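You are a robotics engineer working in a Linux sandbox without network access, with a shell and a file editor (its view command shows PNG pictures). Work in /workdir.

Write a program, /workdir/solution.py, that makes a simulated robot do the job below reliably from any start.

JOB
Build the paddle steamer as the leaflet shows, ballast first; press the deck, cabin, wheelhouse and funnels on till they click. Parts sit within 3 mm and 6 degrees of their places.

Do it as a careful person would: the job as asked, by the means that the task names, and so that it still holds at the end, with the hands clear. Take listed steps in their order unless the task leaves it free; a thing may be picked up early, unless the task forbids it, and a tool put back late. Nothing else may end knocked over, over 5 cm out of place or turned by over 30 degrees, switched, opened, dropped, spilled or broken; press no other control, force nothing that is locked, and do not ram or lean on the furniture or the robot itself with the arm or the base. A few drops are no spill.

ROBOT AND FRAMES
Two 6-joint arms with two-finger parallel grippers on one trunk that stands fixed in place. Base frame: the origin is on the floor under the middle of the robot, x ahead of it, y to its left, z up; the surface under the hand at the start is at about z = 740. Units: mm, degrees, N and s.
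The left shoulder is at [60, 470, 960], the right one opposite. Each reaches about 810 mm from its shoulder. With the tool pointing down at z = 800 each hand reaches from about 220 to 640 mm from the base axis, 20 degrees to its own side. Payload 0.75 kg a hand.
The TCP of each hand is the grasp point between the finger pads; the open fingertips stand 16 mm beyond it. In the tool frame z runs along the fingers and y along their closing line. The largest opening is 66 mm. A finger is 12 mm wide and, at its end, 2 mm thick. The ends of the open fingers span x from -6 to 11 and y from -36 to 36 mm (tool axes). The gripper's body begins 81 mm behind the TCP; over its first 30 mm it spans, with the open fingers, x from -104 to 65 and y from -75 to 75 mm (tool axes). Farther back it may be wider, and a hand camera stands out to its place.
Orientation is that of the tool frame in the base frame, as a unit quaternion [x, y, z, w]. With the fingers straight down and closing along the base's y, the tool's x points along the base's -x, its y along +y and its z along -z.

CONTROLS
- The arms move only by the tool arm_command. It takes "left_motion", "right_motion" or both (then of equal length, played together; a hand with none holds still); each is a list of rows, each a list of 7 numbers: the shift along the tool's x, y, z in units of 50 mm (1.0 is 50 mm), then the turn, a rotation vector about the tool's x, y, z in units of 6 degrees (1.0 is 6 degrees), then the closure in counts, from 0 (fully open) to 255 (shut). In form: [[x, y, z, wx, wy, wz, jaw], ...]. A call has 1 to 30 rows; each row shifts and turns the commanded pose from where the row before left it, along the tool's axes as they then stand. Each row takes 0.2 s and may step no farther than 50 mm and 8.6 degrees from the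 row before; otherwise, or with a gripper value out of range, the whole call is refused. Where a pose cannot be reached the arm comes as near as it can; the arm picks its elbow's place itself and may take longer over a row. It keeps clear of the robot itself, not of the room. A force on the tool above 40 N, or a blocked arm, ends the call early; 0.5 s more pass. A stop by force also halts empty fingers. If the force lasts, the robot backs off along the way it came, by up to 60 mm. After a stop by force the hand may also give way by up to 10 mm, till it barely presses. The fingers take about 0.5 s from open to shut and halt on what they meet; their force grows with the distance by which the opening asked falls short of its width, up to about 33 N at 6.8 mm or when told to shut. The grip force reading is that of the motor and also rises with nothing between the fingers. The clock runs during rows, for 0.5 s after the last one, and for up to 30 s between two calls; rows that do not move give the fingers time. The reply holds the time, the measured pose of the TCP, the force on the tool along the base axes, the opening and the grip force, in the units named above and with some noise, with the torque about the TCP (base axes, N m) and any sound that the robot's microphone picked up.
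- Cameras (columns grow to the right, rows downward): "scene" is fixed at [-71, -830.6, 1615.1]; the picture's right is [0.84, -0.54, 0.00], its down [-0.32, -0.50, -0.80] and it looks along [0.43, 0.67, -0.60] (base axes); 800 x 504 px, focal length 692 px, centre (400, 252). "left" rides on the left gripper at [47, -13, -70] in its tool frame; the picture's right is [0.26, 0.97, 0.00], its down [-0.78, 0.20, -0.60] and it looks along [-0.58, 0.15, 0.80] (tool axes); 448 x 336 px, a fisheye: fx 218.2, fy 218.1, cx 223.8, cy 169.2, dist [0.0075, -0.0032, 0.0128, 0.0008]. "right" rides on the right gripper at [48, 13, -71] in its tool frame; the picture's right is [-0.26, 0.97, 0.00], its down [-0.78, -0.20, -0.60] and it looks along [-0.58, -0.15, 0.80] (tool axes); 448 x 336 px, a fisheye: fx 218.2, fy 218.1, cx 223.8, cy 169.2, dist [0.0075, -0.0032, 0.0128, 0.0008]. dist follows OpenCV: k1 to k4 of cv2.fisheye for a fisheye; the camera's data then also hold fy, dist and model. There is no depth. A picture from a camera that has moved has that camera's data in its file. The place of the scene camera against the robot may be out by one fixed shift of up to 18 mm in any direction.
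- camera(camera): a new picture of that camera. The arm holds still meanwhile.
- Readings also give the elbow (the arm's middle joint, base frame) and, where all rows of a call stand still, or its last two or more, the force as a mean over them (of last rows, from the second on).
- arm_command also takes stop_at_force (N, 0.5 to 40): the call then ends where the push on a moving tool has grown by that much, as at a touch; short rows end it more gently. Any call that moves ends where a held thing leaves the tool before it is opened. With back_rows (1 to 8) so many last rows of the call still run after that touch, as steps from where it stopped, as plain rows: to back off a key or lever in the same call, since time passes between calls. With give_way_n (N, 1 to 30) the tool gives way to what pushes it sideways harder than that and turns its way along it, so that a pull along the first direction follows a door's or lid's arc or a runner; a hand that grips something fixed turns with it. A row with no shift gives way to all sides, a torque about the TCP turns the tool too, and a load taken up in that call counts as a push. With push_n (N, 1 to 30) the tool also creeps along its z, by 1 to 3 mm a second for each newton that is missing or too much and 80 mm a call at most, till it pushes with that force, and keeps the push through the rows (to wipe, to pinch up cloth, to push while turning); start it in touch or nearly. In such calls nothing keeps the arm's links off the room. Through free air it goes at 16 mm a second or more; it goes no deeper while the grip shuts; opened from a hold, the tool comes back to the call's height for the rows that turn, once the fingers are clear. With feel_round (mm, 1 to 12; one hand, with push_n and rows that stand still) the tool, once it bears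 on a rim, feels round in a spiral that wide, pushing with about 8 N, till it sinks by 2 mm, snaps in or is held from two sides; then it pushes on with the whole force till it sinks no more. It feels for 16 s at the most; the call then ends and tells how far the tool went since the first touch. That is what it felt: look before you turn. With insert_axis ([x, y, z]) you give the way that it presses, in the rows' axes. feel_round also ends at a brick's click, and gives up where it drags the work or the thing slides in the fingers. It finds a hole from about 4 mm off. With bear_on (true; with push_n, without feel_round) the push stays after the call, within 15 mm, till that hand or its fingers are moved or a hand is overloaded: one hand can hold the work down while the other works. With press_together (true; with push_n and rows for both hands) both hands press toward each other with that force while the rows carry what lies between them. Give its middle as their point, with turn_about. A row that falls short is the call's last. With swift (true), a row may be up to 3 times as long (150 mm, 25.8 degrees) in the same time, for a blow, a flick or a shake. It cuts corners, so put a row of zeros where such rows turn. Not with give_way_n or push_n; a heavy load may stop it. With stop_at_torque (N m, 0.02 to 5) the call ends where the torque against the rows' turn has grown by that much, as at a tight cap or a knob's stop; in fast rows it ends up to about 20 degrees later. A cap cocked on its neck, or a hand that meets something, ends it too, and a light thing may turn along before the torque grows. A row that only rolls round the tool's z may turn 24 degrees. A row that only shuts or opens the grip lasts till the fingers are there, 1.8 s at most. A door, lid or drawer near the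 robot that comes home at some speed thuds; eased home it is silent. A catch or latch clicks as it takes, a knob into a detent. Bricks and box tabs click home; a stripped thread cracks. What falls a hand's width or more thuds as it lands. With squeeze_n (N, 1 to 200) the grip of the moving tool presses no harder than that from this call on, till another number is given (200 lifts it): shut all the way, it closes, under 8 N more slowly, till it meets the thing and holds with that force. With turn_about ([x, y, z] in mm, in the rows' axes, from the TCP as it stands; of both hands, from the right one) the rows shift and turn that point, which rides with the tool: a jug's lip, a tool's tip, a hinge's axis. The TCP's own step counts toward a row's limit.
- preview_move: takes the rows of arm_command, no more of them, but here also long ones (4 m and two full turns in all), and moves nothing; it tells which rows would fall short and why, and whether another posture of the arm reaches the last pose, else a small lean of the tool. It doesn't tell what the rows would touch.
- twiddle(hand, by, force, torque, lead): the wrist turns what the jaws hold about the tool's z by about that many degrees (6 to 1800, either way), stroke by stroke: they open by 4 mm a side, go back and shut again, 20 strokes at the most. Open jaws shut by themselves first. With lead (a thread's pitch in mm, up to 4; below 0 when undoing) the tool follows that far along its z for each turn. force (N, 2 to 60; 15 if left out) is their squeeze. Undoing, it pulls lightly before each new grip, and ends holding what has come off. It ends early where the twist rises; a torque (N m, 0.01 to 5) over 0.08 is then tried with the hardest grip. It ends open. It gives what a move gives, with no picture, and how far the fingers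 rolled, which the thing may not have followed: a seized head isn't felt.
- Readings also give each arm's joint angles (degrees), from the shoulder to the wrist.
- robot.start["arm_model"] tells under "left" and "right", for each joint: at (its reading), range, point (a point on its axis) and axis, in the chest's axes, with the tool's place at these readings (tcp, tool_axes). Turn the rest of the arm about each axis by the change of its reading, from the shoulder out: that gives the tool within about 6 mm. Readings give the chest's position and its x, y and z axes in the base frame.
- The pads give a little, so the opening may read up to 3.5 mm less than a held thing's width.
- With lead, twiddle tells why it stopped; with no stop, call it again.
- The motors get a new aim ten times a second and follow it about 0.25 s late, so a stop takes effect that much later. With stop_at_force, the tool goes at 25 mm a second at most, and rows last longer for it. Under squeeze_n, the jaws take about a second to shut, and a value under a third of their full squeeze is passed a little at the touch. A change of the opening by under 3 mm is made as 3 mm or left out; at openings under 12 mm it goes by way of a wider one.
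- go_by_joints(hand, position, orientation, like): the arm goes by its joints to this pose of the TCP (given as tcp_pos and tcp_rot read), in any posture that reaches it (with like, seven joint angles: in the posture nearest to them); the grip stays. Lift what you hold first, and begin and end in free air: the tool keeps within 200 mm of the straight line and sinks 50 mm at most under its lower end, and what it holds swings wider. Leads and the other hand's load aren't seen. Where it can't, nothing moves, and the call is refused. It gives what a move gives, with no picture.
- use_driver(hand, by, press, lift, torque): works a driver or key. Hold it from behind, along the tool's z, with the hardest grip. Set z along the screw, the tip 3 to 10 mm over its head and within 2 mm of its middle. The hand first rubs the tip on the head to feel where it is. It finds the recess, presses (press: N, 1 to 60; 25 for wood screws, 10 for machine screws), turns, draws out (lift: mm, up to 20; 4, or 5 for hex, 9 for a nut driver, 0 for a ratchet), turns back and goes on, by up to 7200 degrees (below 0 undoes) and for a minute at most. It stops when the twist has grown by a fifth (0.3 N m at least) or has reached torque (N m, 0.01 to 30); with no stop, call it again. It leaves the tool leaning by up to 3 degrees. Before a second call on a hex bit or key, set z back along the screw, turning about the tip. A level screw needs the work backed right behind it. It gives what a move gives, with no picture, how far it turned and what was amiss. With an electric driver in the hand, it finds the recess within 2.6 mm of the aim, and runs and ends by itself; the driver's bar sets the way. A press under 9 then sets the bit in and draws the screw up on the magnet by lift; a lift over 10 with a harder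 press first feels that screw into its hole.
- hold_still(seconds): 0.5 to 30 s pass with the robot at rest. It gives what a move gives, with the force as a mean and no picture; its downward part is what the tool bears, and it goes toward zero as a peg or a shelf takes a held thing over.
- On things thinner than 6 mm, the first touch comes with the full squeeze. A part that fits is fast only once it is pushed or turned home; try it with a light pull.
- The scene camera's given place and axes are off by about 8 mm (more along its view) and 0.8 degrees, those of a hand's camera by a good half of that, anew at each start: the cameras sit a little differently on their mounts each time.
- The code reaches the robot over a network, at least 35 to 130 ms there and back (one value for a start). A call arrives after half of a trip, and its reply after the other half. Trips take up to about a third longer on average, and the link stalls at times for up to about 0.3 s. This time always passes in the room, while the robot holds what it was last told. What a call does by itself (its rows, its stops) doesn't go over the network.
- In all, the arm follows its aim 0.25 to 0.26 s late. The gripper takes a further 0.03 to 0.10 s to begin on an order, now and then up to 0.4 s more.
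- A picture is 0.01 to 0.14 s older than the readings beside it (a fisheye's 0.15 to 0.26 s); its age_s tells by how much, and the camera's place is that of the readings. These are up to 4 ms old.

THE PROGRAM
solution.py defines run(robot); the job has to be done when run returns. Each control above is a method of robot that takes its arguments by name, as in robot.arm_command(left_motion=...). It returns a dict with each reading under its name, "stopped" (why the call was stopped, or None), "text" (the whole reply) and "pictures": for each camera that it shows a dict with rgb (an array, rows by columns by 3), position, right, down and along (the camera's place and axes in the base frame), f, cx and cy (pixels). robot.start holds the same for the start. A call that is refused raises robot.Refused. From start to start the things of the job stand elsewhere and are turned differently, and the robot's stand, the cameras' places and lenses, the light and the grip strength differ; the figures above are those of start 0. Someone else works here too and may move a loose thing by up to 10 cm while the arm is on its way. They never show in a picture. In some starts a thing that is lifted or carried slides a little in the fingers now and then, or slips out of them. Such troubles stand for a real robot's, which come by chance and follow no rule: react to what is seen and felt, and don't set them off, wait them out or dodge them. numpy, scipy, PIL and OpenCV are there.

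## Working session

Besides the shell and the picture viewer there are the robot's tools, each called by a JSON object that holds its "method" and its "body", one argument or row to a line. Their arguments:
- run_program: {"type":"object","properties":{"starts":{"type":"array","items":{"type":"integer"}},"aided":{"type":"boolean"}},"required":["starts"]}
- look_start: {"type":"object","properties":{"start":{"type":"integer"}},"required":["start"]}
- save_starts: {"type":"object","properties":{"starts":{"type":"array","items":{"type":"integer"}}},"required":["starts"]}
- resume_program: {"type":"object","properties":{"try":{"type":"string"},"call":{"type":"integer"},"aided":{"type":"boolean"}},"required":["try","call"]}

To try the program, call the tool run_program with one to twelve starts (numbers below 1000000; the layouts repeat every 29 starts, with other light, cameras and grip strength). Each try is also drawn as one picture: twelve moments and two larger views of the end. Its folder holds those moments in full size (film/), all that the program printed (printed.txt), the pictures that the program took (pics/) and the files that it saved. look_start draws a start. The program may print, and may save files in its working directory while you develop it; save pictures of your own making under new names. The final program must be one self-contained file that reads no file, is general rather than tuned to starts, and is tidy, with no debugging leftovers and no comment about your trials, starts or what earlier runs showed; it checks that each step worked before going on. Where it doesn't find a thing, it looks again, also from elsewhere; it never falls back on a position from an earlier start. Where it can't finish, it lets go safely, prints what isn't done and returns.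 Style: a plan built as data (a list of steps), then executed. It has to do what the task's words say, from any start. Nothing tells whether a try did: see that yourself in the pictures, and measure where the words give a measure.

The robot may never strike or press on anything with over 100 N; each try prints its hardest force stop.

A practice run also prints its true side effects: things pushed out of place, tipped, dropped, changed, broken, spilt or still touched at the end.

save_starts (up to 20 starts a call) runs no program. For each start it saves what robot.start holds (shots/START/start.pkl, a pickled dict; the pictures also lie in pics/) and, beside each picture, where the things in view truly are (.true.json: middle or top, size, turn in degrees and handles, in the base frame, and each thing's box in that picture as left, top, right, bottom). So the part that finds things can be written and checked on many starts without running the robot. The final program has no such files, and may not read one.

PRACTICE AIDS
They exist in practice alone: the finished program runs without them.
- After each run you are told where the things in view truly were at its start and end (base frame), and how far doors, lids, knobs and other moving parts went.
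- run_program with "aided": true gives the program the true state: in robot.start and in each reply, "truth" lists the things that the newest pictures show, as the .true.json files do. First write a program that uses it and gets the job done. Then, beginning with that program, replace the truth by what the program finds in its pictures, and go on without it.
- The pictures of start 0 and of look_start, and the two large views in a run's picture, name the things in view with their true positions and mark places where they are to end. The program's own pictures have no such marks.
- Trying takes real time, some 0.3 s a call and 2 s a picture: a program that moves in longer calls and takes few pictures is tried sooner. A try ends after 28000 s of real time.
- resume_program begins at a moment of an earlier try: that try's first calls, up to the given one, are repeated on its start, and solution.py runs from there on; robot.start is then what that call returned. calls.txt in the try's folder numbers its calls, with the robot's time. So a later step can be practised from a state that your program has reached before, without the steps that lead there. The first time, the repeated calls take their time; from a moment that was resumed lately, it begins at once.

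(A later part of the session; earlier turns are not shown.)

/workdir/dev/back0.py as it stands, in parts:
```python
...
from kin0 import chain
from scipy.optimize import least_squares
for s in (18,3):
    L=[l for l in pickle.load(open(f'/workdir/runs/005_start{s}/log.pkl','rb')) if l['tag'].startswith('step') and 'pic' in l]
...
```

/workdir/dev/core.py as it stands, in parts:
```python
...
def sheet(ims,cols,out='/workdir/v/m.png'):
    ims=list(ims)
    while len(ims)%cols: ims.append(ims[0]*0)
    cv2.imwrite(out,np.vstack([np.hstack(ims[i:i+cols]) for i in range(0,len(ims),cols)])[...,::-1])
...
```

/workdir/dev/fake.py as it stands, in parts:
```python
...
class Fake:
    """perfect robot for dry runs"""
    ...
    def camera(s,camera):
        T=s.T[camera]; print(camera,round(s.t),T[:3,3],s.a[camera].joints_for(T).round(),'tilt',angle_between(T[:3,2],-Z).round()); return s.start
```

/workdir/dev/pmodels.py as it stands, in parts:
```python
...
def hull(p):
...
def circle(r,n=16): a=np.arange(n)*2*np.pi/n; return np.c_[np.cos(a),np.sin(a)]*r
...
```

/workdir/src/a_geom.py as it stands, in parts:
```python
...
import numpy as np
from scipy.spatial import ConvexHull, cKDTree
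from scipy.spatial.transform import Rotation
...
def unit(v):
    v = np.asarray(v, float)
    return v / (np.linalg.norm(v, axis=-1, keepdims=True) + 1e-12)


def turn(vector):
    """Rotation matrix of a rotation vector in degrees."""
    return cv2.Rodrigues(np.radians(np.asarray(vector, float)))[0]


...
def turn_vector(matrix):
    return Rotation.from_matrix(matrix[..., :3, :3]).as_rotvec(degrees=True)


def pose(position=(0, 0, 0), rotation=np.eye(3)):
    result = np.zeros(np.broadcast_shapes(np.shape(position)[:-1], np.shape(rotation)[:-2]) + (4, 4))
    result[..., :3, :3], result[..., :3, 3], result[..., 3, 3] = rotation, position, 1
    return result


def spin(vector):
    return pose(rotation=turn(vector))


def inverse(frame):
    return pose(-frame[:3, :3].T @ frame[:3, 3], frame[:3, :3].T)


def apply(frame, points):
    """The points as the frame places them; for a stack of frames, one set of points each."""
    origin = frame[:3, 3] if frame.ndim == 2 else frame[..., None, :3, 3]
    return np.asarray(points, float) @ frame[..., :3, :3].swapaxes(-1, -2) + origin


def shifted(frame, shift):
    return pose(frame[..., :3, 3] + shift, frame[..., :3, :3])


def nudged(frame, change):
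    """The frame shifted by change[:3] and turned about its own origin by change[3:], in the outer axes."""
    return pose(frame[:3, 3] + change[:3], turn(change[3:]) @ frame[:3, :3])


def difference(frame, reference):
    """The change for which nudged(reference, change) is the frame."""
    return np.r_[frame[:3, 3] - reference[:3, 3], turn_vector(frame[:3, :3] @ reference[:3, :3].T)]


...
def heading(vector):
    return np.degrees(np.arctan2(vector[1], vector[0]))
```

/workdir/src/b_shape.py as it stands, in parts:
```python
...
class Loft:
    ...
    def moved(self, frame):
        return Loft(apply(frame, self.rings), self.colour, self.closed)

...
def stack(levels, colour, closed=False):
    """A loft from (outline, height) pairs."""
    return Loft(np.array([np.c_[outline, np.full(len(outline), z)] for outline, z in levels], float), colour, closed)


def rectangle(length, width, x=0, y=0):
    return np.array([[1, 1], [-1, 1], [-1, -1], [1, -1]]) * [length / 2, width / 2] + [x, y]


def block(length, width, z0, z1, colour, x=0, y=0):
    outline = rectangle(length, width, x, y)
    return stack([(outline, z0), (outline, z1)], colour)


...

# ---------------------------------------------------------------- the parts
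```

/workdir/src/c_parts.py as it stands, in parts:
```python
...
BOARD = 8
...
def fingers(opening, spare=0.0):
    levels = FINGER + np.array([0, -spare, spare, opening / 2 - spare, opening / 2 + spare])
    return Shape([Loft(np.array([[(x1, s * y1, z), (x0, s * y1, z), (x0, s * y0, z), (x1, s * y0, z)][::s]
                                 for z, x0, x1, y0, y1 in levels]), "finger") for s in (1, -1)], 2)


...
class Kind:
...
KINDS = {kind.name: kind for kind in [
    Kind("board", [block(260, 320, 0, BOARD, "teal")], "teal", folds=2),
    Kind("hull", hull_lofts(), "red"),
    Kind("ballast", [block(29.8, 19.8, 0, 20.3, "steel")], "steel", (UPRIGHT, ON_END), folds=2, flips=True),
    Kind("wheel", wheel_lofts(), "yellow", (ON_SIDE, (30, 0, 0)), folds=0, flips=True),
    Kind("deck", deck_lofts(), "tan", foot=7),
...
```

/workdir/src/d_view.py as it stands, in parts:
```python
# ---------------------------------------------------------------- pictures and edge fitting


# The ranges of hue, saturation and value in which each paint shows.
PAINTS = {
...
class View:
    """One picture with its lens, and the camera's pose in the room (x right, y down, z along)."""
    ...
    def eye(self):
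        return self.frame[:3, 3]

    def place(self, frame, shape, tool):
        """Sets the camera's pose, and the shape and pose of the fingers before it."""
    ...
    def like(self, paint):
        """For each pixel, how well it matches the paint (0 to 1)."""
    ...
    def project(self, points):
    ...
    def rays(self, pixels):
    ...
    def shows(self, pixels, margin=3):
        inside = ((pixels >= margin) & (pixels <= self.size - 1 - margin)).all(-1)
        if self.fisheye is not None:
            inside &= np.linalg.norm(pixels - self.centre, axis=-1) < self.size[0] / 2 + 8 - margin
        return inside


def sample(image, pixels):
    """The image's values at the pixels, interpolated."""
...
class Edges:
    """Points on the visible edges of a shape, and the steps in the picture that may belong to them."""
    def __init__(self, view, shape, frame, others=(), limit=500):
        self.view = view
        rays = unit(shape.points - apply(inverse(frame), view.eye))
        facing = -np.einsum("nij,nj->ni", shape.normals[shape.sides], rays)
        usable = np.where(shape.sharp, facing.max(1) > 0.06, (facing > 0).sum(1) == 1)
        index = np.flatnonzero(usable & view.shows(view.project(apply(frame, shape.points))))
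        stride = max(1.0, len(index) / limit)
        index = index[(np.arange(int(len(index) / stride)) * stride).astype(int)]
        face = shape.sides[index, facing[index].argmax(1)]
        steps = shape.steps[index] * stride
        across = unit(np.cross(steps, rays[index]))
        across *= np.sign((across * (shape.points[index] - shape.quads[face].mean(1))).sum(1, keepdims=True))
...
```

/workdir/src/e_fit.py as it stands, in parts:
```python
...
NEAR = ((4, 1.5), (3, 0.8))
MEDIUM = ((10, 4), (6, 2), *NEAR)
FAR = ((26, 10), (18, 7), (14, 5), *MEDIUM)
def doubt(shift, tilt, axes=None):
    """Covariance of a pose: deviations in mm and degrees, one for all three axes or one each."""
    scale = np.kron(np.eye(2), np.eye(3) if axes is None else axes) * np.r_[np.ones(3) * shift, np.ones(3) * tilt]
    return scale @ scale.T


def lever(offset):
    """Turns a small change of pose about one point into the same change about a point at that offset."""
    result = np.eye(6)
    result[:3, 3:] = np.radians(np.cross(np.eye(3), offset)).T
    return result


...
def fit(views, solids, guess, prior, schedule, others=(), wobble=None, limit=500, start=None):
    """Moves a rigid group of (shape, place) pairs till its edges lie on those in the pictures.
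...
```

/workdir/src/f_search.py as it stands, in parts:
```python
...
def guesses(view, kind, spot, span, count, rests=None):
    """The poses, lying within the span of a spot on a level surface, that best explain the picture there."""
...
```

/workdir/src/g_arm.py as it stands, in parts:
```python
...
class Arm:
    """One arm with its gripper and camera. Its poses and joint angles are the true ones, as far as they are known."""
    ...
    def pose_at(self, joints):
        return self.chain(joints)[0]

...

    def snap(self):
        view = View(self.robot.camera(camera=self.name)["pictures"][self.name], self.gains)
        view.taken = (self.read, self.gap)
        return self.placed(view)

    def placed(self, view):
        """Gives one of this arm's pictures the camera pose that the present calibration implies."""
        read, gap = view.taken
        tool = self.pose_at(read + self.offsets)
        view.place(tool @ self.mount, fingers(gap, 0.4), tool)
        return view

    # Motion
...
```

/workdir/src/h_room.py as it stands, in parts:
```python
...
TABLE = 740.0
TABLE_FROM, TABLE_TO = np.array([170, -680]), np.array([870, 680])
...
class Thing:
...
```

```bash
cd /workdir && cat dev/core.py dev/t_survey.py dev/pg0.py dev/cal0.py dev/fake.py dev/viz.py
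```

```text
import glob as _g
for _f in sorted(_g.glob('/workdir/src/[a-z]_*.py')):
    exec(compile(open(_f).read(),_f,'exec'),globals())
import pickle, json, time, sys, os
np.set_printoptions(suppress=True,precision=2,linewidth=200)
def sheet(ims,cols,out='/workdir/v/m.png'):
    ims=list(ims)
    while len(ims)%cols: ims.append(ims[0]*0)
    cv2.imwrite(out,np.vstack([np.hstack(ims[i:i+cols]) for i in range(0,len(ims),cols)])[...,::-1])
def plot(series,title='',w=500,h=380,line=False):
    """series: list of (x,y,colour)"""
    im=np.full((h,w,3),255,'u1'); xs=np.concatenate([np.ravel(s[0]) for s in series]); ys=np.concatenate([np.ravel(s[1]) for s in series])
    x0,x1,y0,y1=xs.min(),xs.max()+1e-9,ys.min(),ys.max()+1e-9; f=lambda x,y:(int(45+(x-x0)/(x1-x0)*(w-55)),int(h-25-(y-y0)/(y1-y0)*(h-45)))
    for t in np.linspace(0,1,5):
        a=f(x0+t*(x1-x0),y0); b=f(x0,y0+t*(y1-y0)); cv2.line(im,a,(a[0],20),(225,)*3); cv2.line(im,b,(w-10,b[1]),(225,)*3)
        cv2.putText(im,f'{x0+t*(x1-x0):.3g}',(a[0]-18,h-8),0,.4,0); cv2.putText(im,f'{y0+t*(y1-y0):.2f}',(1,b[1]+4),0,.4,0)
    for x,y,c in series:
        P=[f(a,b) for a,b in zip(np.ravel(x),np.ravel(y))]
        for p in P: cv2.circle(im,p,2,c,-1)
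        if line: cv2.polylines(im,[np.array(P)],False,c)
    cv2.putText(im,title,(50,14),0,.5,0); return im
def run(robot):
    room=Room(); arms=[Arm(robot,n) for n in ('left','right')]; log=[]
    T=robot.start['truth']; T=T if isinstance(T,list) else T['things']
    hull=[t for t in T if 'hull' in t['name']]; hc=np.array(hull[0]['centre']) if hull else np.array([500,0,760.])
    def snap(a,tag):
        r=robot.camera(camera=a.name); log.append(dict(arm=a.name,tag=tag,pic=r['pictures'][a.name],read=a.read,gap=a.gap,truth=r.get('truth')))
    park(room,arms[1])
    for a in arms:
        s=a.side; earlier=[]
        for t,d in [(hc,170)]*4+[(np.array([x,y*s,TABLE]),235) for x,y in ((560,230),(720,260),(700,450),(520,450),(310,450),(330,200))]:
            c,tool=viewpoint(room,a,t,d,earlier,TABLE+(125 if d>200 else 90)); earlier.append(tool)
            travel(room,a,tool,TABLE+(120 if d>200 else 85)); snap(a,'hull' if d<200 else 'survey')
        park(room,a)
    pickle.dump(log,open('log.pkl','wb'))
from kin0 import *
from viz import things
def load(s):
    D=pickle.load(open(f'sight{s}.pkl','rb')); L=pickle.load(open(f'/workdir/runs/006_start{s}/log.pkl','rb'))
    T=[t for l in L if l.get('truth') for t in things(l) if 'hull' in t['name']][0]
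    a=np.radians(T['yaw']); true=np.r_[T['centre'][0]+24*np.cos(a),T['centre'][1]+24*np.sin(a),T['yaw']]
    out=[]
    for d in D:
        F=d['f']['frame']; 
        if d['f']['quality']<.38: continue
        if d['name']=='hull':
            if np.linalg.norm(F[:2,3]-true[:2])>40 or abs((heading(F[:3,0])-true[2]+180)%360-180)>15: continue
            d['o']=0
        else:
            if d['f']['length']<500 or abs(F[1,0])<.9 or d['f']['quality']<.5: continue
            if F[1,0]<0: F=F@spin(Z*180)
            d['o']=1 if F[1,3]>0 else 2
        d['F']=F; d['rel']=inverse(d['cam'])@F; d['g']=grav(d['h'],d['q'])
        d['q']=ex.ik(d['h'],d['tool'][:3,3],d['tool'][:3,:3]) if d['q'][2]>45 and 0 else d['q']
        d['fix']=inverse(chain(d['h'],d['q'])[0])@d['tool']
        S=np.linalg.inv(d['f']['evidence']+np.eye(6)*1e-4)+np.diag([.3,.3,.3,.15,.15,.1])**2
        A=lever(F[:3,3]-d['cam'][:3,3]); S+=A@doubt(.4,.1)@A.T
        d['W']=np.linalg.cholesky(np.linalg.inv(S)).T; out.append(d)
    return out,true
def solve(D,true,pri,fixhull=False):
    n=len(pri)
    def pred(x,d):
        y=x[9:].reshape(2,n)[int(d['h']=='right')]*pri
        T=chain(d['h'],d['q']+y[:6]+y[12:18]*d['g']+y[18:24]*np.sign(d['dir']))[0]@d['fix']
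        p=np.array([60,470*ex.SIDE[d['h']],960.]); B=pose(p)@pose(y[24:27],turn(y[27:30]))@pose(-p)
        rel=d['rel'].copy(); rel[:3,3]*=1+y[30]
        return B@T@d['M']@pose(y[6:9],turn(y[9:12]))@rel
    def obj(x,d): v=x[3*d['o']:3*d['o']+3]; return pose([v[0],v[1],740],turn(Z*v[2]))
    x0=np.zeros(9+2*n)
    for o in range(3):
        F=[d['F'] for d in D if d['o']==o]
        if F: x0[3*o:3*o+3]=[*np.median([f[:2,3] for f in F],0),np.median([heading(f[:3,0]) for f in F])]
    def res(x): return np.concatenate([d['W']@difference(obj(x,d),pred(x,d)) for d in D]+[x[9:],(x[:9]-x0[:9])/100]+([(x[:3]-true)/[.4,.4,.3]] if fixhull else []))
    o=least_squares(res,x0,loss='soft_l1',max_nfev=25); x=o.x
    E=np.array([difference(obj(x,d),pred(x,d)) for d in D])
    return x,E,o.cost
if __name__=='__main__':
  off=[2]*6; mo=[1]*3+[.3]*3; z6=[1e-6]*6
  V={'off':off+mo+z6+z6+z6+[1e-6],'comp':off+mo+[1e-6,.3,.5,2,2,1e-6]+z6+z6+[1e-6],'comp+back':off+mo+[1e-6,.3,.5,2,2,1e-6]+[.2]*6+z6+[1e-6],
   'all':off+mo+[1e-6,.3,.5,2,2,1e-6]+[.2]*6+[3]*3+[.5]*3+[.01]}
  for s in map(int,sys.argv[1:]):
    D,true=load(s)
    for k,pri in V.items():
        pri=np.array(pri); x,E,c=solve(D,true,pri); H=np.array([d['o']==0 for d in D])
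        print(s,k,len(D),'cost %.0f'%c,'hull err',x[:3]-true,'res',np.sqrt((E[H]**2).mean(0)),np.sqrt((E[~H]**2).mean(0)))
        for y in x[9:].reshape(2,-1)*pri: print('    ',y[:6],y[6:12],*([y[12:18]] if k!='off' else []),*([y[18:24]] if k in('comp+back','all') else []),*([y[24:30],'%.4f'%y[30]] if k=='all' else []))
from viz import *
import ex
from kin0 import chain,grav
def fit_mount(v,tool,gap):
    f=fit([v],[(fingers(gap),np.eye(4))],tool,lever(tool[:3,3]-v.eye)@doubt(4.5,.3)@lever(tool[:3,3]-v.eye).T,((30,12),(20,8))+FAR[2:],limit=900)
    return inverse(f.frame)@v.frame,f.quality
def blobs(view,paint,z,least):
    n,lab,st,c=cv2.connectedComponentsWithStats(((view.like(paint)*view.open)>.5).astype('u1'))
    out=[]
    for i in range(1,n):
        if st[i,4]<30: continue
        px=np.argwhere(lab==i)[::7,::-1]; P=view.on_level(px,z); d=np.linalg.norm(P-view.eye,axis=1); k=(P[:,0]>150)&(P[:,0]<850)&(abs(P[:,1])<650)
        w=(7*d**3/(view.eye[2]-z)/218**2)*k
        if w.sum()>least: out.append((w.sum(),w@P/w.sum()))
    return sorted(out,key=lambda o:-o[0])
if __name__=='__main__':
  ims=[]
  for s in (3,12,18,7):
    L=pickle.load(open(f'/workdir/runs/006_start{s}/log.pkl','rb')); out=[]; F66=fingers(66,.5)
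    for h in ex.SIDE:
        l=[l for l in L if l['tag']=='jaw' and l['cam']==h][0]; gains=white_balance(l['pic']); v=View(l['pic'],gains=gains); tool=pose(*ex.pose(l['read'],h))
        M0=inverse(tool)@v.frame; M,q=fit_mount(v,tool,66); print(s,h,difference(M,M0),round(q,2))
        for l in [l for l in L if l['tag']=='cal' and l['cam']==h]:
            v=View(l['pic'],gains=gains); tool=v.frame@inverse(M0); v.frame=tool@M; v.add_fingers(F66,tool); t=time.time()
            for name,least in (('hull',4000),('board',20000)):
                K=KINDS[name]
                for a,c in blobs(v,K.paint,752,least)[:2]:
                    if np.linalg.norm(c-v.eye)>420: continue
                    G=guesses(v,K,np.r_[c[:2],740],90,2)
                    f=max((fit([v],[(K.shape,np.eye(4))],g,doubt(15,5),FAR,limit=300) for sc,g in G),key=lambda f:f.quality)
                    f=fit([v],[(K.shape,np.eye(4))],f.frame,doubt(15,5),NEAR,limit=900)
                    out.append(dict(h=h,name=name,tool=tool,M=M,q=np.delete(l['read'][h+'_joint angles'],2),f=f,dir=l['dir'],cam=v.frame))
                    if s==3 and len(out)%7==0: ims.append(draw(v,[(K.shape,f.frame)],1)); cv2.putText(ims[-1],f'{name} {f.quality:.2f} {G[0][0]:.2f}',(100,20),0,.5,(255,255,0))
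        print(time.time()-t,' '.join(f"{o['name'][0]}{o['f'].quality:.2f}" for o in out if o['h']==h))
    pickle.dump([{**o,'f':o['f'].__dict__} for o in out],open(f'sight{s}.pkl','wb'))
  sheet(ims[:16],4)
from core import *
class Fake:
    """perfect robot for dry runs"""
    def __init__(s,start=0):
        s.start=pickle.load(open(f'/workdir/shots/{start}/start.pkl','rb')); s.start['truth']=pickle.load(open('/workdir/allt.pkl','rb'))[start]
        s.r=dict(s.start); s.t=0; s.n=0
        s.a={h:Arm(s,h) for h in ('left','right')}; s.T={h:s.a[h].tool for h in s.a}
    def reply(s,h):
        a=s.a[h]; T=s.T[h]; q=a.joints_for(T)*[-a.side,1,1,-a.side,1,-a.side]; s.n+=1
        s.r={**s.r,h+'_tcp_pos':T[:3,3].tolist(),h+'_tcp_rot':Rotation.from_matrix(T[:3,:3]).as_quat().tolist(),h+'_joint angles':list(np.insert(q,2,0)),'stopped':None,'text':''}
        return s.r
    def go_by_joints(s,hand,position,orientation,like): s.T[hand]=pose(position,Rotation.from_quat(orientation).as_matrix()); return s.reply(hand)
    def arm_command(s,**k):
        (key,rows),=k.items(); h=key.split('_')[0]; s.t+=.2*len(rows)+.6
        for r in rows:
            r=np.array(r); assert np.linalg.norm(r[:3])<=1 and np.linalg.norm(r[3:6])*6<=8.6
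            s.T[h]=s.T[h]@pose(r[:3]*50,turn(r[3:6]*6))
        return s.reply(h)
    def camera(s,camera):
        T=s.T[camera]; print(camera,round(s.t),T[:3,3],s.a[camera].joints_for(T).round(),'tilt',angle_between(T[:3,2],-Z).round()); return s.start
from core import *
def things(l): return l['truth'] if isinstance(l['truth'],list) else l['truth']['things']
def draw(view,items,sc=2,others=(),gamma=.8,col=(255,0,255),img=None):
    im=img if img is not None else cv2.resize((255*(view.rgb.clip(0,255)/255)**gamma).astype('u1'),None,fx=sc,fy=sc,interpolation=cv2.INTER_CUBIC)
    for sh,T in items:
        e=Edges(view,sh,T,[b for b in [*items,*others] if b[1] is not T],3000)
        for p in (e.pixels+.5)*sc-.5: cv2.circle(im,(int(round(p[0])),int(round(p[1]))),0 if sc<3 else 1,col,-1)
    return im
def zoom(v,items,centre,half,n=400,others=(),gamma=.8,text=''):
    z=unit(np.array(centre)-v.eye); r=unit(np.cross(v.frame[:3,1],z)); d=np.cross(z,r)
    dist=np.linalg.norm(np.array(centre)-v.eye)
    w=View(dict(rgb=np.zeros((n,n,3)),f=n/2/half*dist,cx=n/2,cy=n/2),pose(v.eye,np.c_[r,d,z])); w.fingers=v.fingers
    g=np.stack(np.meshgrid(np.arange(n),np.arange(n)),-1); uv=v.project(v.eye+w.rays(g)*100).astype('f4')
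    im=cv2.remap(v.rgb,uv,None,cv2.INTER_CUBIC); im=(255*(im.clip(0,255)/255)**gamma).astype('u1')
    for k,(sh,T) in enumerate(items):
        e=Edges(w,sh,T,[b for b in [*items,*others] if b[1] is not T],3000)
        for p in e.pixels: cv2.rectangle(im,(int(round(p[0]-.5)),int(round(p[1]-.5))),(int(round(p[0]+.5)),int(round(p[1]+.5))),(255,0,255) if k==0 else (0,255,255),-1)
    cv2.putText(im,text,(3,14),0,.5,(255,255,0)); return im
```

```bash
cd /workdir; ls runs; cd dev && cat > ld.py <<'E'
from core import *
def load(s,run='012'):
    L=pickle.load(open(f'/workdir/runs/{run}_start{s}/log.pkl','rb'))
    return L
E
python -c "
from ld import *
L=load(1); print(len(L), L[0].keys(), L[0]['pic'].keys()); print(type(L[0]['truth'])); T=L[0]['truth']; print(T if isinstance(T,list) else T.keys())
st=pickle.load(open('/workdir/shots/1/start.pkl','rb')); print(st.keys(), st['pictures'].keys(), st['pictures']['scene'].keys())
sheet([l['pic']['rgb'] for l in L],5)
"
```

```text
003_start0
004_start12
004_start18
004_start3
005_start18
005_start3
006_start12
006_start18
006_start3
006_start7
007_start12
007_start3
008_start3
009_start12
009_start3
010_start3
011_start12
011_start3
012_start1
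012_start10
012_start14
012_start16
012_start19
012_start2
012_start23
012_start8
20 dict_keys(['arm', 'tag', 'pic', 'read', 'gap', 'truth']) dict_keys(['position', 'right', 'down', 'along', 'f', 'cx', 'cy', 'fy', 'dist', 'model', 'age_s', 'rgb'])
<class 'list'>
[{'name': 'toy steamer hull', 'centre': [519.0, 18.0, 760.0], 'size': [262.0, 92.0, 41.0], 'yaw': -150.0, 'tilt': 0, 'foot_top_z': [740.0, 781.0]}, {'name': 'ballast block', 'centre': [534.0, 275.0, 758.0], 'size': [30.0, 20.0, 21.0], 'yaw': -87.0, 'tilt': 0, 'foot_top_z': [748.0, 769.0]}, {'name': 'ballast block', 'centre': [567.0, 194.0, 758.0], 'size': [30.0, 20.0, 21.0], 'yaw': 97.0, 'tilt': 0, 'foot_top_z': [748.0, 769.0]}, {'name': 'paddle wheel', 'centre': [534.0, 371.0, 774.0], 'size': [52.0, 78.0, 52.0], 'yaw': -87.0, 'tilt': 3, 'foot_top_z': [747.0, 801.0]}, {'name': 'funnel top', 'centre': [500.0, -241.0, 752.0], 'size': [22.0, 22.0, 15.0], 'yaw': -159.0, 'tilt': 29, 'foot_top_z': [738.0, 765.0]}, {'name': 'toy lifebuoy', 'centre': [500.0, -295.0, 760.0], 'size': [30.0, 30.0, 10.0], 'yaw': -90.0, 'tilt': 0, 'foot_top_z': [755.0, 765.0]}, {'name': 'toy barrel', 'centre': [340.0, -498.0, 754.0], 'size': [20.0, 20.0, 28.0], 'yaw': -79.0, 'tilt': 0, 'foot_top_z': [740.0, 768.0]}, {'name': 'funnel top', 'centre': [580.0, -375.0, 755.0], 'size': [22.0, 22.0, 15.0], 'yaw': -90.0, 'tilt': 0, 'foot_top_z': [748.0, 763.0]}, {'name': 'toy lifebuoy', 'centre': [500.0, -375.0, 760.0], 'size': [30.0, 30.0, 10.0], 'yaw': -90.0, 'tilt': 0, 'foot_top_z': [755.0, 765.0]}, {'name': 'toy barrel', 'centre': [367.0, -445.0, 754.0], 'size': [20.0, 20.0, 28.0], 'yaw': -153.0, 'tilt': 0, 'foot_top_z': [740.0, 768.0]}, {'name': 'toy mast', 'centre': [610.0, -460.0, 796.0], 'size': [12.0, 12.0, 96.0], 'yaw': -90.0, 'tilt': 0, 'foot_top_z':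 [748.0, 844.0]}, {'name': 'toy pennant', 'centre': [402.0, -303.0, 759.0], 'size': [36.0, 12.0, 22.0], 'yaw': -32.0, 'tilt': 0, 'foot_top_z': [748.0, 770.0]}, {'name': 'steamer deck', 'centre': [743.0, 308.0, 761.0], 'size': [214.0, 92.0, 26.0], 'yaw': -87.0, 'tilt': 0, 'foot_top_z': [748.0, 774.0]}, {'name': 'steamer cabin', 'centre': [635.0, 360.0, 770.0], 'size': [88.0, 46.0, 44.0], 'yaw': -87.0, 'tilt': 0, 'foot_top_z': [748.0, 792.0]}, {'name': 'wheelhouse', 'centre': [645.0, 200.0, 763.0], 'size': [31.0, 39.0, 30.0], 'yaw': -42.0, 'tilt': 0, 'foot_top_z': [748.0, 778.0]}, {'name': 'steamer funnel', 'centre': [694.0, -344.0, 758.0], 'size': [20.0, 20.0, 46.0], 'yaw': 95.0, 'tilt': 90, 'foot_top_z': [748.0, 768.0]}]
dict_keys(['stopped', 'text', 'time', 'left_tcp_pos', 'left_tcp_rot', 'left_force', 'left_torque', 'left_finger_gap', 'left_finger_force', 'left_joint angles', 'left_elbow', 'right_tcp_pos', 'right_tcp_rot', 'right_force', 'right_torque', 'right_finger_gap', 'right_finger_force', 'right_joint angles', 'right_elbow', 'chest position', 'chest axes', 'pictures', 'arm_model']) dict_keys(['scene', 'right', 'left']) dict_keys(['position', 'right', 'down', 'along', 'f', 'cx', 'cy', 'age_s', 'rgb'])
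```

View /workdir/v/m.png

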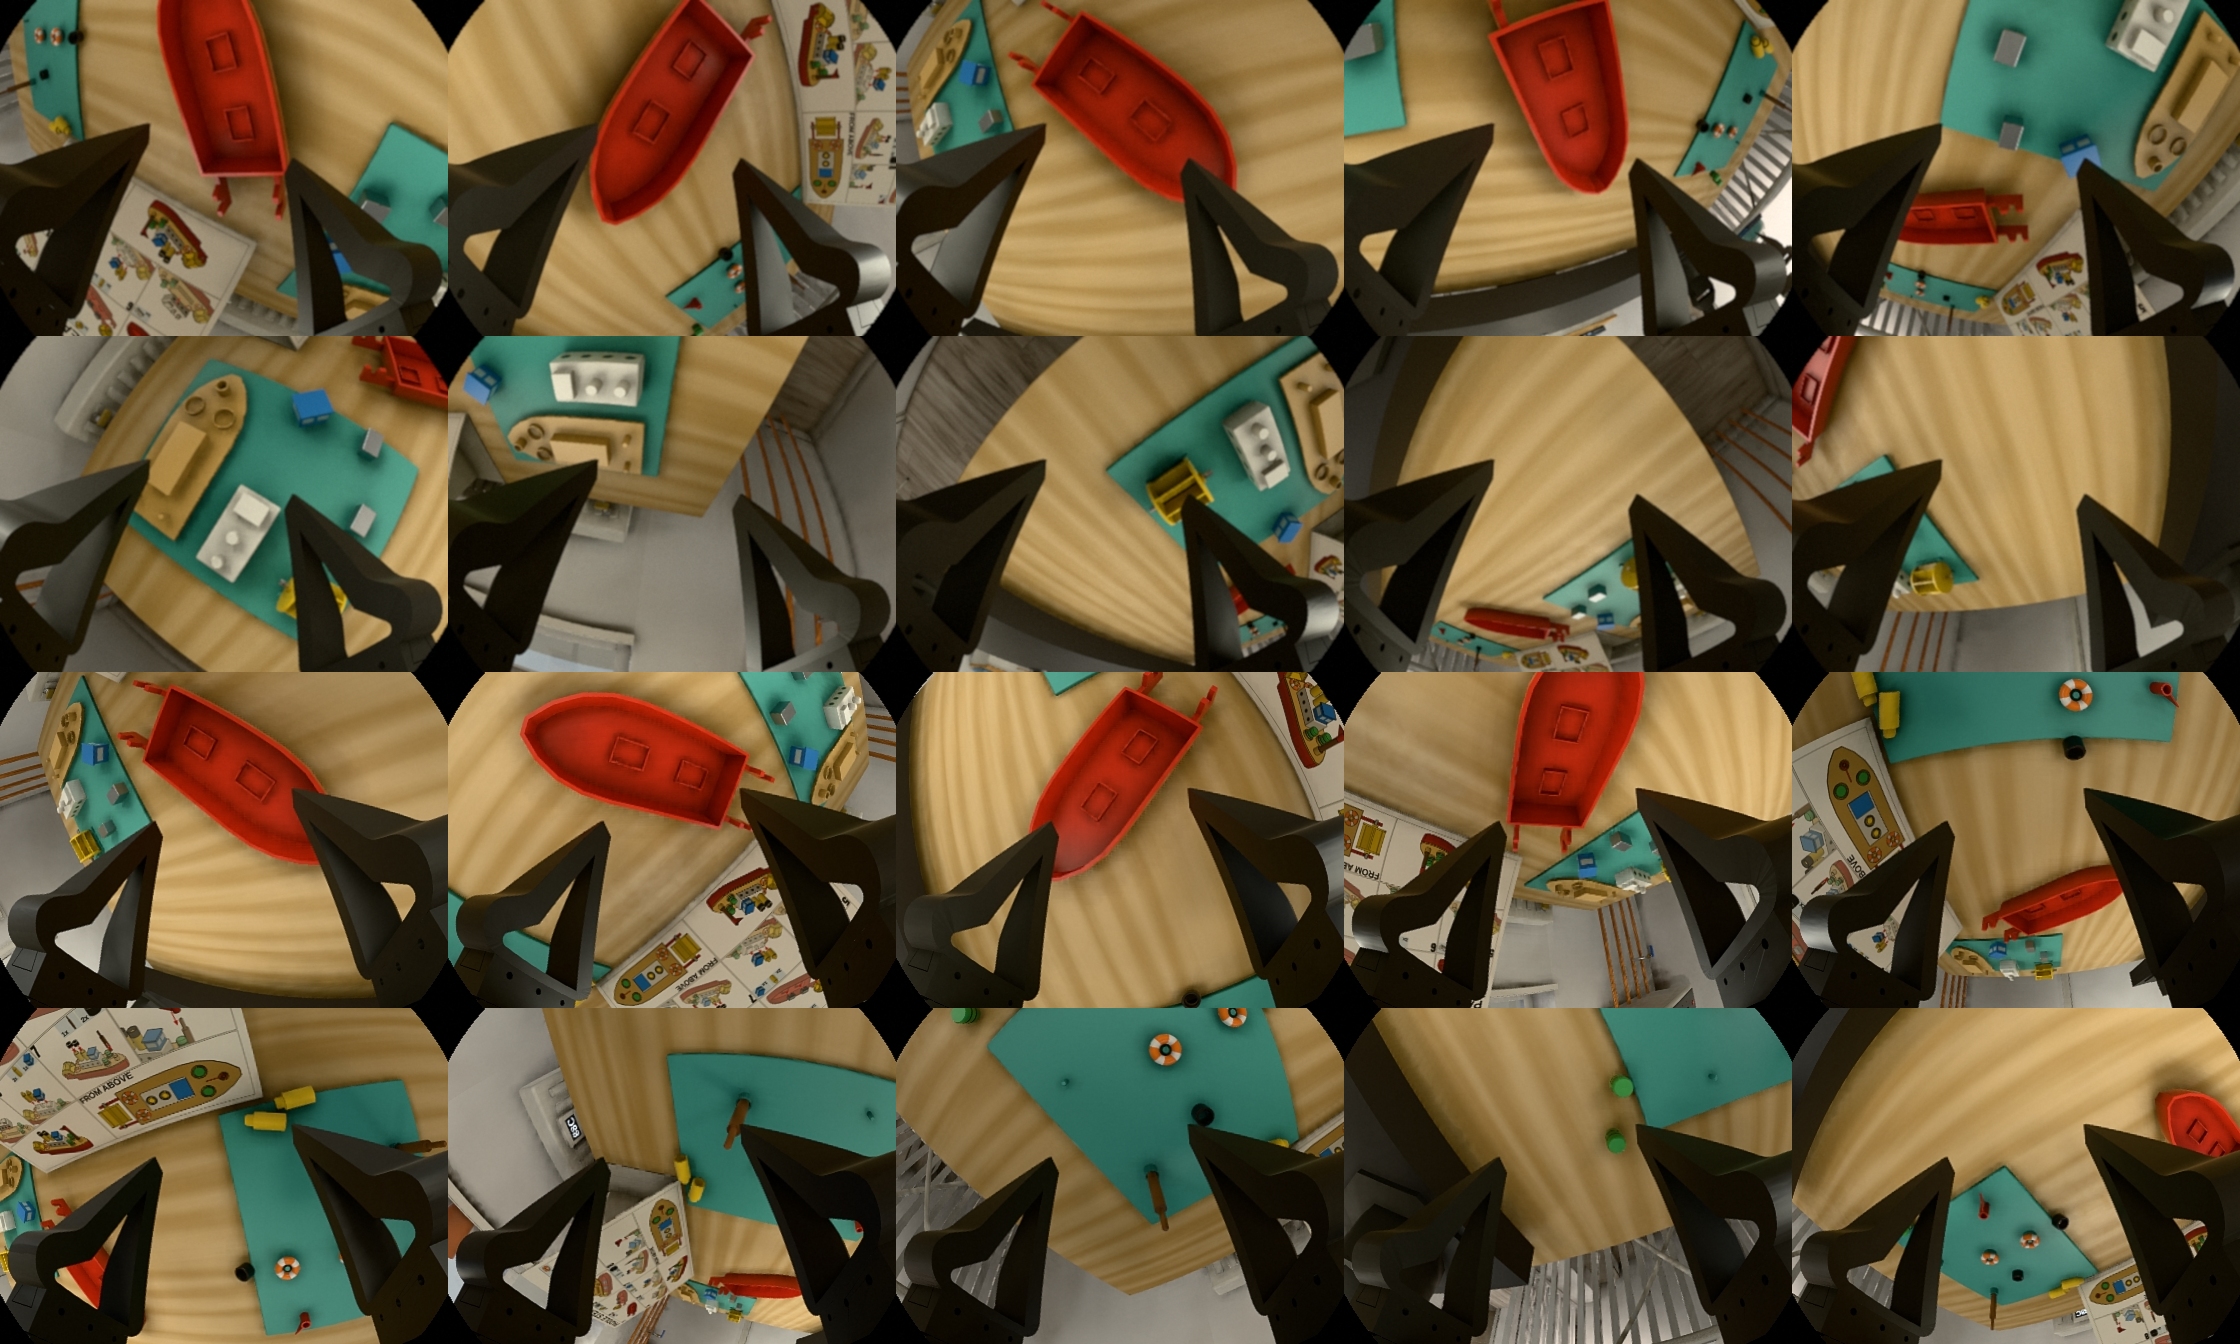

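View /workdir/start0/pics/000_scene.png

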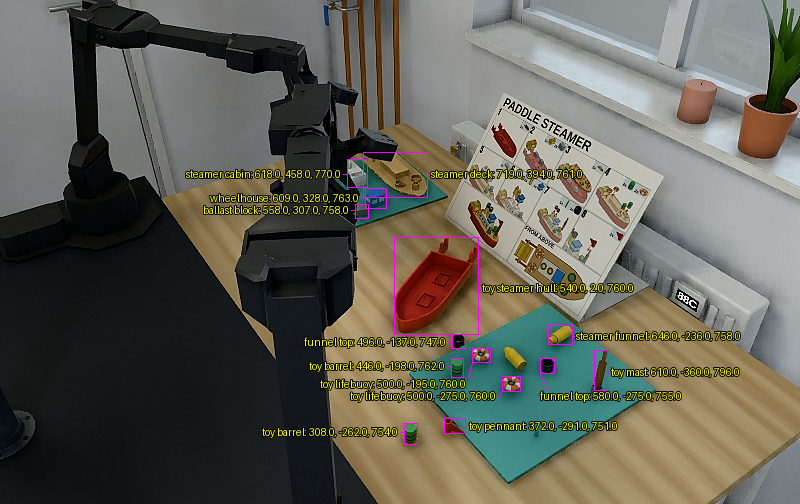

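```bash
cd /workdir && python - <<'E'
import re
p='src/a_geom.py'; s=open(p).read()
s=s.replace('''    return pose(-frame[:3, :3].T @ frame[:3, 3], frame[:3, :3].T)
''','''    return np.linalg.inv(frame)
''')
s=s.replace('''    return np.r_[frame[:3, 3] - reference[:3, 3], turn_vector(frame[:3, :3] @ reference[:3, :3].T)]
''','''    return np.concatenate([(frame - reference)[..., :3, 3], turn_vector(frame @ inverse(reference))], -1)
''')
s=s.replace("from scipy.spatial import","from scipy.optimize import least_squares\nfrom scipy.spatial import")
open(p,'w').write(s)
p='src/b_shape.py'; s=open(p).read()
s=s.replace("\n\n# ---------------------------------------------------------------- the parts\n","")
open(p,'w').write(s)
p='src/c_parts.py'; s=open(p).read()
s=s.replace("\n\n# ---------------------------------------------------------------- pictures and edge fitting\n","")
if not s.startswith('# ----'): s="# ---------------------------------------------------------------- the parts\n"+s.lstrip('\n')
s=s.replace('''    Kind("hull", hull''','''    Kind("leaflet", [block(1.5, 420, 0, 297, "white").moved(spin(Y * 27))], "white"),
    Kind("hull", hull''')
open(p,'w').write(s)
p='src/g_arm.py'; s=open(p).read()
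s=s.replace('''    def snap(self):
        view = View(self.robot.camera(camera=self.name)["pictures"][self.name], self.gains)
        view.taken = (self.read, self.gap)
        return self.placed(view)

    def placed(self, view):
        """Gives one of this arm's pictures the camera pose that the present calibration implies."""
        read, gap = view.taken
        tool = self.pose_at(read + self.offsets)
        view.place(tool @ self.mount, fingers(gap, 0.4), tool)
        return view
''','''    def snap(self):
        view = View(self.robot.camera(camera=self.name)["pictures"][self.name], self.gains)
        view.arm, view.read, view.gap = self, self.read, self.gap
        return self.placed(view)

    def placed(self, view):
        """Gives one of this arm's pictures the camera pose that the present calibration implies."""
        tool = self.pose_at(view.read + self.offsets)
        view.place(tool @ self.mount, fingers(view.gap, 0.4), tool)
        return view
''')
open(p,'w').write(s)
E
head -3 src/c_parts.py; head -3 src/d_view.py; tail -3 src/b_shape.py
cat > src/l_survey.py <<'E'
# ---------------------------------------------------------------- the first look round, and calibration

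OFFSET_DOUBT = np.array([1.2, 0.6, 0.6, 3, 2.5, 3])
MOUNT_DOUBT = np.array([0.3, 0.3, 0.3, 0.3, 0.3, 0.3])
CELL = 4
TABLE_CELLS = np.stack(np.meshgrid(*(np.arange(a, b, CELL) for a, b in zip(TABLE_FROM, TABLE_TO)), TABLE + BOARD), -1)[:, :, 0]


def find_mount(arm, views):
    """Finds how the camera sits on the hand, from where the fingers show in its pictures."""
    for view in views:
        view.frame, view.fingers = arm.mount, []
    about_camera = lever(-arm.mount[:3, 3])
    found = fit(views, [(fingers(views[0].gap), pose())], pose(), about_camera @ doubt(4.5, 0.3) @ about_camera.T,
                ((30, 12), (20, 8), *FAR[2:]), limit=600)
    arm.mount = inverse(found.frame) @ arm.mount
    for view in views:
        arm.placed(view)


def paint_map(views, paint):
    """How much each cell of the table looks like the paint; near pictures count most."""
    total, weight = 0, 1e-3
    for view in views:
        pixels = view.project(TABLE_CELLS)
        clear = view.shows(pixels) * sample(view.open, pixels) * (300 / np.linalg.norm(TABLE_CELLS - view.eye, axis=-1)) ** 4
        total, weight = total + clear * sample(view.like(paint), pixels), weight + clear
    return total / weight


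def hull_spot(views):
    red = cv2.blur(paint_map(views, "red"), (110 // CELL, 110 // CELL))
    return TABLE_CELLS[np.unravel_index(red.argmax(), red.shape)] - BOARD * Z


def find_boards(views):
    teal = cv2.morphologyEx((paint_map(views, "teal") > 0.5).astype(np.uint8), cv2.MORPH_CLOSE, np.ones((3, 3)))
    boards = []
    for outline in cv2.findContours(teal, cv2.RETR_EXTERNAL, cv2.CHAIN_APPROX_SIMPLE)[0]:
        middle, (length, width), yaw = cv2.minAreaRect(outline)
        if min(length, width) * CELL > 180:
            guess = pose([*TABLE_FROM + np.array(middle) * CELL, TABLE], turn(Z * (yaw + 90 * (length > width))))
            found = fit(views, [(KINDS["board"].shape, pose())], guess, doubt([15, 15, 0.1], [0.1, 0.1, 5]), FAR[1:-1],
                        wobble=doubt(2, 0.7), limit=200)
            boards.append(Thing(KINDS["board"], found.frame))
    return boards


def find_leaflet(views):
    """Tries places for the leaflet, and takes the one with most white just within its outline and least just beyond."""
    kind = KINDS["leaflet"]
    foot = [(0, y, 10, 0, y, -20) for y in range(-200, 201, 40)]
    sides = [(0, 198 * side, z, 0, 225 * side, z) for side in (1, -1) for z in (10, 40, 70)]
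    probes = apply(spin(Y * 27), np.reshape(foot + sides, (-1, 3)))
    probes[:, 0] += np.minimum(probes[:, 2], 0)
    probes[:, 2] = np.maximum(probes[:, 2], 0)
    frames = np.array([pose([x, y, TABLE], turn(Z * yaw)) for x in range(560, 840, 10) for y in range(-300, 301, 20)
                       for yaw in range(-12, 13, 4)])
    points, total, weight = apply(frames, probes), 0, 0.1
    for view in views:
        pixels = view.project(points)
        clear = view.shows(pixels) * sample(view.open, pixels) * (300 / np.linalg.norm(points - view.eye, axis=-1)) ** 2
        total, weight = total + clear * sample(view.like("white"), pixels), weight + clear
    white = total / weight
    guess = frames[(white[:, ::2] * (1 - white[:, 1::2])).sum(1).argmax()]
    return Thing(kind, fit(views, [(kind.shape, pose())], guess, doubt([10, 15, 0.1], [0.1, 1, 3]), FAR[1:-1],
                           wobble=doubt(2, 0.7), limit=200).frame)


def sighting(view, landmark, guess, prior, schedule):
    """What one picture tells of a landmark: its pose against the camera, and a weight for the errors of that."""
    solids = [(landmark.kind.shape, pose())]
    found = fit([view], solids, guess, prior, schedule, limit=300)
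    found = fit([view], solids, found.frame, doubt(15, 5), NEAR, limit=900)
    if found.quality < 0.38 or found.length < 450:
        return []
    arm = lever(found.frame[:3, 3] - view.eye)
    spread = np.linalg.inv(found.evidence + 1e-4 * np.eye(6)) + doubt(0.3, 0.15) + arm @ doubt(0.4, 0.1) @ arm.T
    return [(view, landmark, inverse(view.frame) @ found.frame, np.linalg.cholesky(np.linalg.inv(spread)).T)]


def calibrate(arms, sightings):
    """Finds the joints' offsets and the landmarks' places on the table that make all the sightings agree."""
    views, seen, relatives, weights = zip(*sightings)
    landmarks, reads = list(dict.fromkeys(seen)), np.array([view.read for view in views])
    which = [landmarks.index(landmark) for landmark in seen]
    owners = np.array([arms.index(view.arm) for view in views])
    doubts = np.r_[OFFSET_DOUBT, MOUNT_DOUBT, 2]

    def unpack(values):
        own = values[:2 * len(doubts)].reshape(2, -1) * doubts
        frames = [nudged(landmark.frame, np.array([x, y, 0, 0, 0, yaw]))
                  for landmark, (x, y, yaw) in zip(landmarks, values[2 * len(doubts):].reshape(-1, 3) * 30)]
        return own[:, :6], [arm.mount @ pose(row[6:9], turn(row[9:12])) for arm, row in zip(arms, own)], own[:, 12], np.array(frames)

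    def misses(values):
        offsets, mounts, lifts, frames = unpack(values)
        cameras = np.array([shifted(arm.pose_at(reads + offset) @ mount, Z * lift)
                            for arm, offset, mount, lift in zip(arms, offsets, mounts, lifts)])[owners, np.arange(len(views))]
        return np.r_[np.einsum("nij,nj->ni", weights, difference(cameras @ relatives, frames[which])).ravel(), values]

    values = np.zeros(2 * len(doubts) + 3 * len(landmarks))
    for loss in ("soft_l1", "cauchy"):
        values = least_squares(misses, values, loss=loss, f_scale=2, max_nfev=30).x
    offsets, mounts, lifts, frames = unpack(values)
    calibrate.info = (misses(values)[:6 * len(views)].reshape(-1, 6), values[:26].reshape(2, -1) * doubts)
    for arm, offset, mount, lift in zip(arms, offsets, mounts, lifts):
        arm.offsets, arm.shoulder = offset, arm.shoulder
    for landmark, frame in zip(landmarks, frames):
        landmark.frame = frame
E
cat > dev/ld.py <<'E'
from core import *
from fake import Fake
def load(s,run='012'):
    L=pickle.load(open(f'/workdir/runs/{run}_start{s}/log.pkl','rb')); R=Fake(s); arms=[Arm(R,n) for n in ('left','right')]; V=[]
    for l in L:
        a=arms[l['arm']=='right']; v=View(l['pic'],a.gains); v.arm,v.read,v.gap,v.tag,v.truth=a,l['read'],l['gap'],l['tag'],l['truth']; V.append(a.placed(v))
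    return arms,V
NAME={'hull':'hull','ballast':'ballast','wheelhouse':'wheelhouse','paddle':'wheel','funnel top':'funnel top','lifebuoy':'lifebuoy','barrel':'barrel','mast':'mast','pennant':'pennant','deck':'deck','cabin':'cabin','steamer funnel':'funnel'}
def kname(t): return next(v for k,v in NAME.items() if k in t['name'])
def draw(view,items,sc=2,others=(),gamma=.8,col=(255,0,255),img=None):
    im=img if img is not None else cv2.resize((255*(view.rgb.clip(0,255)/255)**gamma).astype('u1'),None,fx=sc,fy=sc,interpolation=cv2.INTER_CUBIC)
    for sh,T in items:
        e=Edges(view,sh,T,[b for b in [*items,*others] if b[1] is not T],3000)
        for p in (e.pixels+.5)*sc-.5: cv2.circle(im,(int(round(p[0])),int(round(p[1]))),0 if sc<3 else 1,col,-1)
    return im
def zoom(v,items,centre,half,n=300,others=(),gamma=.8,text=''):
    z=unit(np.array(centre)-v.eye); r=unit(np.cross(v.frame[:3,1],z)); d=np.cross(z,r)
    dist=np.linalg.norm(np.array(centre)-v.eye)
    w=View(dict(rgb=np.zeros((n,n,3)),f=n/2/half*dist,cx=n/2,cy=n/2)); w.frame=pose(v.eye,np.c_[r,d,z]); w.fingers=v.fingers
    g=np.stack(np.meshgrid(np.arange(n),np.arange(n)),-1); uv=v.project(v.eye+w.rays(g)*100).astype('f4')
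    im=cv2.remap(v.rgb,uv,None,cv2.INTER_CUBIC); im=(255*(im.clip(0,255)/255)**gamma).astype('u1')
    for k,(sh,T) in enumerate(items):
        e=Edges(w,sh,T,[b for b in [*items,*others] if b[1] is not T],3000)
        for p in e.pixels: cv2.rectangle(im,(int(round(p[0]-.5)),int(round(p[1]-.5))),(int(round(p[0]+.5)),int(round(p[1]+.5))),(255,0,255) if k==0 else (0,255,255),-1)
    cv2.putText(im,text,(3,14),0,.45,(255,255,0)); return im
E
cat > dev/s0.py <<'E'
from ld import *
for s in map(int,sys.argv[1:]):
    t=time.time(); arms,V=load(s); S=[]; hull=None
    tr=[(i,kname(x),x['centre']) for i,v in enumerate(V) for x in v.truth]
    first={}
    for i,k,c in tr:
        if not any(np.linalg.norm(np.subtract(c,o))<3 for o in first.get(k,[])):
            first.setdefault(k,[]).append(c)
            if len(first[k])>(2 if k in('ballast','barrel','lifebuoy','funnel','funnel top') else 1): print('  moved',i,k,first[k])
    for a in arms:
        mine=[v for v in V if v.arm is a]; M0=a.mount; find_mount(a,[v for v in mine if v.tag=='survey'][:4]); [a.placed(v) for v in mine]
        spot=hull_spot([v for v in mine if v.tag=='survey']); print(s,a.name,'mount',difference(a.mount,M0),'spot',spot[:2],round(time.time()-t,1))
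        for v in mine[:4]:
            g=guesses(v,KINDS['hull'],spot,90,2); hull=hull or Thing(KINDS['hull'],g[0][1])
            S+=[x for sc,f in g for x in sighting(v,hull,f,doubt(15,5),FAR)][:1]
    calibrate(arms,S); [v.arm.placed(v) for v in V]
    T=[x for v in V for x in v.truth if 'hull' in x['name']][-1]
    def rep():
        E,P=calibrate.info; print('  n',len(E),'rms',np.sqrt((E**2).mean()).round(2),'max',abs(E).max(1).round(1),'hull err',apply(hull.frame,[-24,0,0])[:2]-T['centre'][:2],round(heading(hull.frame[:3,0])-T['yaw'],1),round(time.time()-t,1)); print(P)
    rep(); B=find_boards(V); print('  boards',[(b.frame[:3,3],round(heading(b.frame[:3,0]),1)) for b in B],round(time.time()-t,1))
    for b in B: S+=[x for v in V for x in sighting(v,b,b.frame,doubt(4,1.5),MEDIUM)]
    calibrate(arms,S); [v.arm.placed(v) for v in V]; rep()
    lf=find_leaflet(V); print('  leaflet',difference(lf.frame,pose()),round(time.time()-t,1))
    pickle.dump(dict(arms=[(a.offsets,a.mount) for a in arms],boards=[b.frame for b in B],leaflet=lf.frame,hull=hull.frame),open(f'cal{s}.pkl','wb'))
sheet([draw(v,[x.solid for x in B+[lf,hull]],1) for v in V],5)
E
cd dev; export OMP_NUM_THREADS=1 OPENBLAS_NUM_THREADS=1; python s0.py 2 1
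```

```text
# ---------------------------------------------------------------- the parts
# Every part has its own axes: x toward the bow, z up from its foot (the deck's from its top face).

# ---------------------------------------------------------------- pictures and edge fitting


            points.append(((a + (b - a) * u) * (1 - v) + (d + (c - d) * u) * v).reshape(-1, 3))
        return np.vstack(points)
Traceback (most recent call last):
  File "/workdir/dev/s0.py", line 3, in <module>
    t=time.time(); arms,V=load(s); S=[]; hull=None
                          ~~~~^^^
  File "/workdir/dev/ld.py", line 6, in load
    a=arms[l['arm']=='right']; v=View(l['pic'],a.gains); v.arm,v.read,v.gap,v.tag,v.truth=a,l['read'],l['gap'],l['tag'],l['truth']; V.append(a.placed(v))
                                                                                                                                             ~~~~~~~~^^^
  File "/workdir/src/g_arm.py", line 110, in placed
    view.place(tool @ self.mount, fingers(view.gap, 0.4), tool)
    ~~~~~~~~~~^^^^^^^^^^^^^^^^^^^^^^^^^^^^^^^^^^^^^^^^^^^^^^^^^
  File "/workdir/src/d_view.py", line 65, in place
    cv2.fillPoly(self.open, [np.round(border).astype(np.int32)], 0)
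    ~~~~~~~~~~~~^^^^^^^^^^^^^^^^^^^^^^^^^^^^^^^^^^^^^^^^^^^^^^^^^^^
cv2.error: OpenCV(4.12.0) :-1: error: (-5:Bad argument) in function 'fillPoly'
> Overload resolution failed:
>  - Layout of the output array img is incompatible with cv::Mat
>  - Expected Ptr<cv::UMat> for argument 'img'
```

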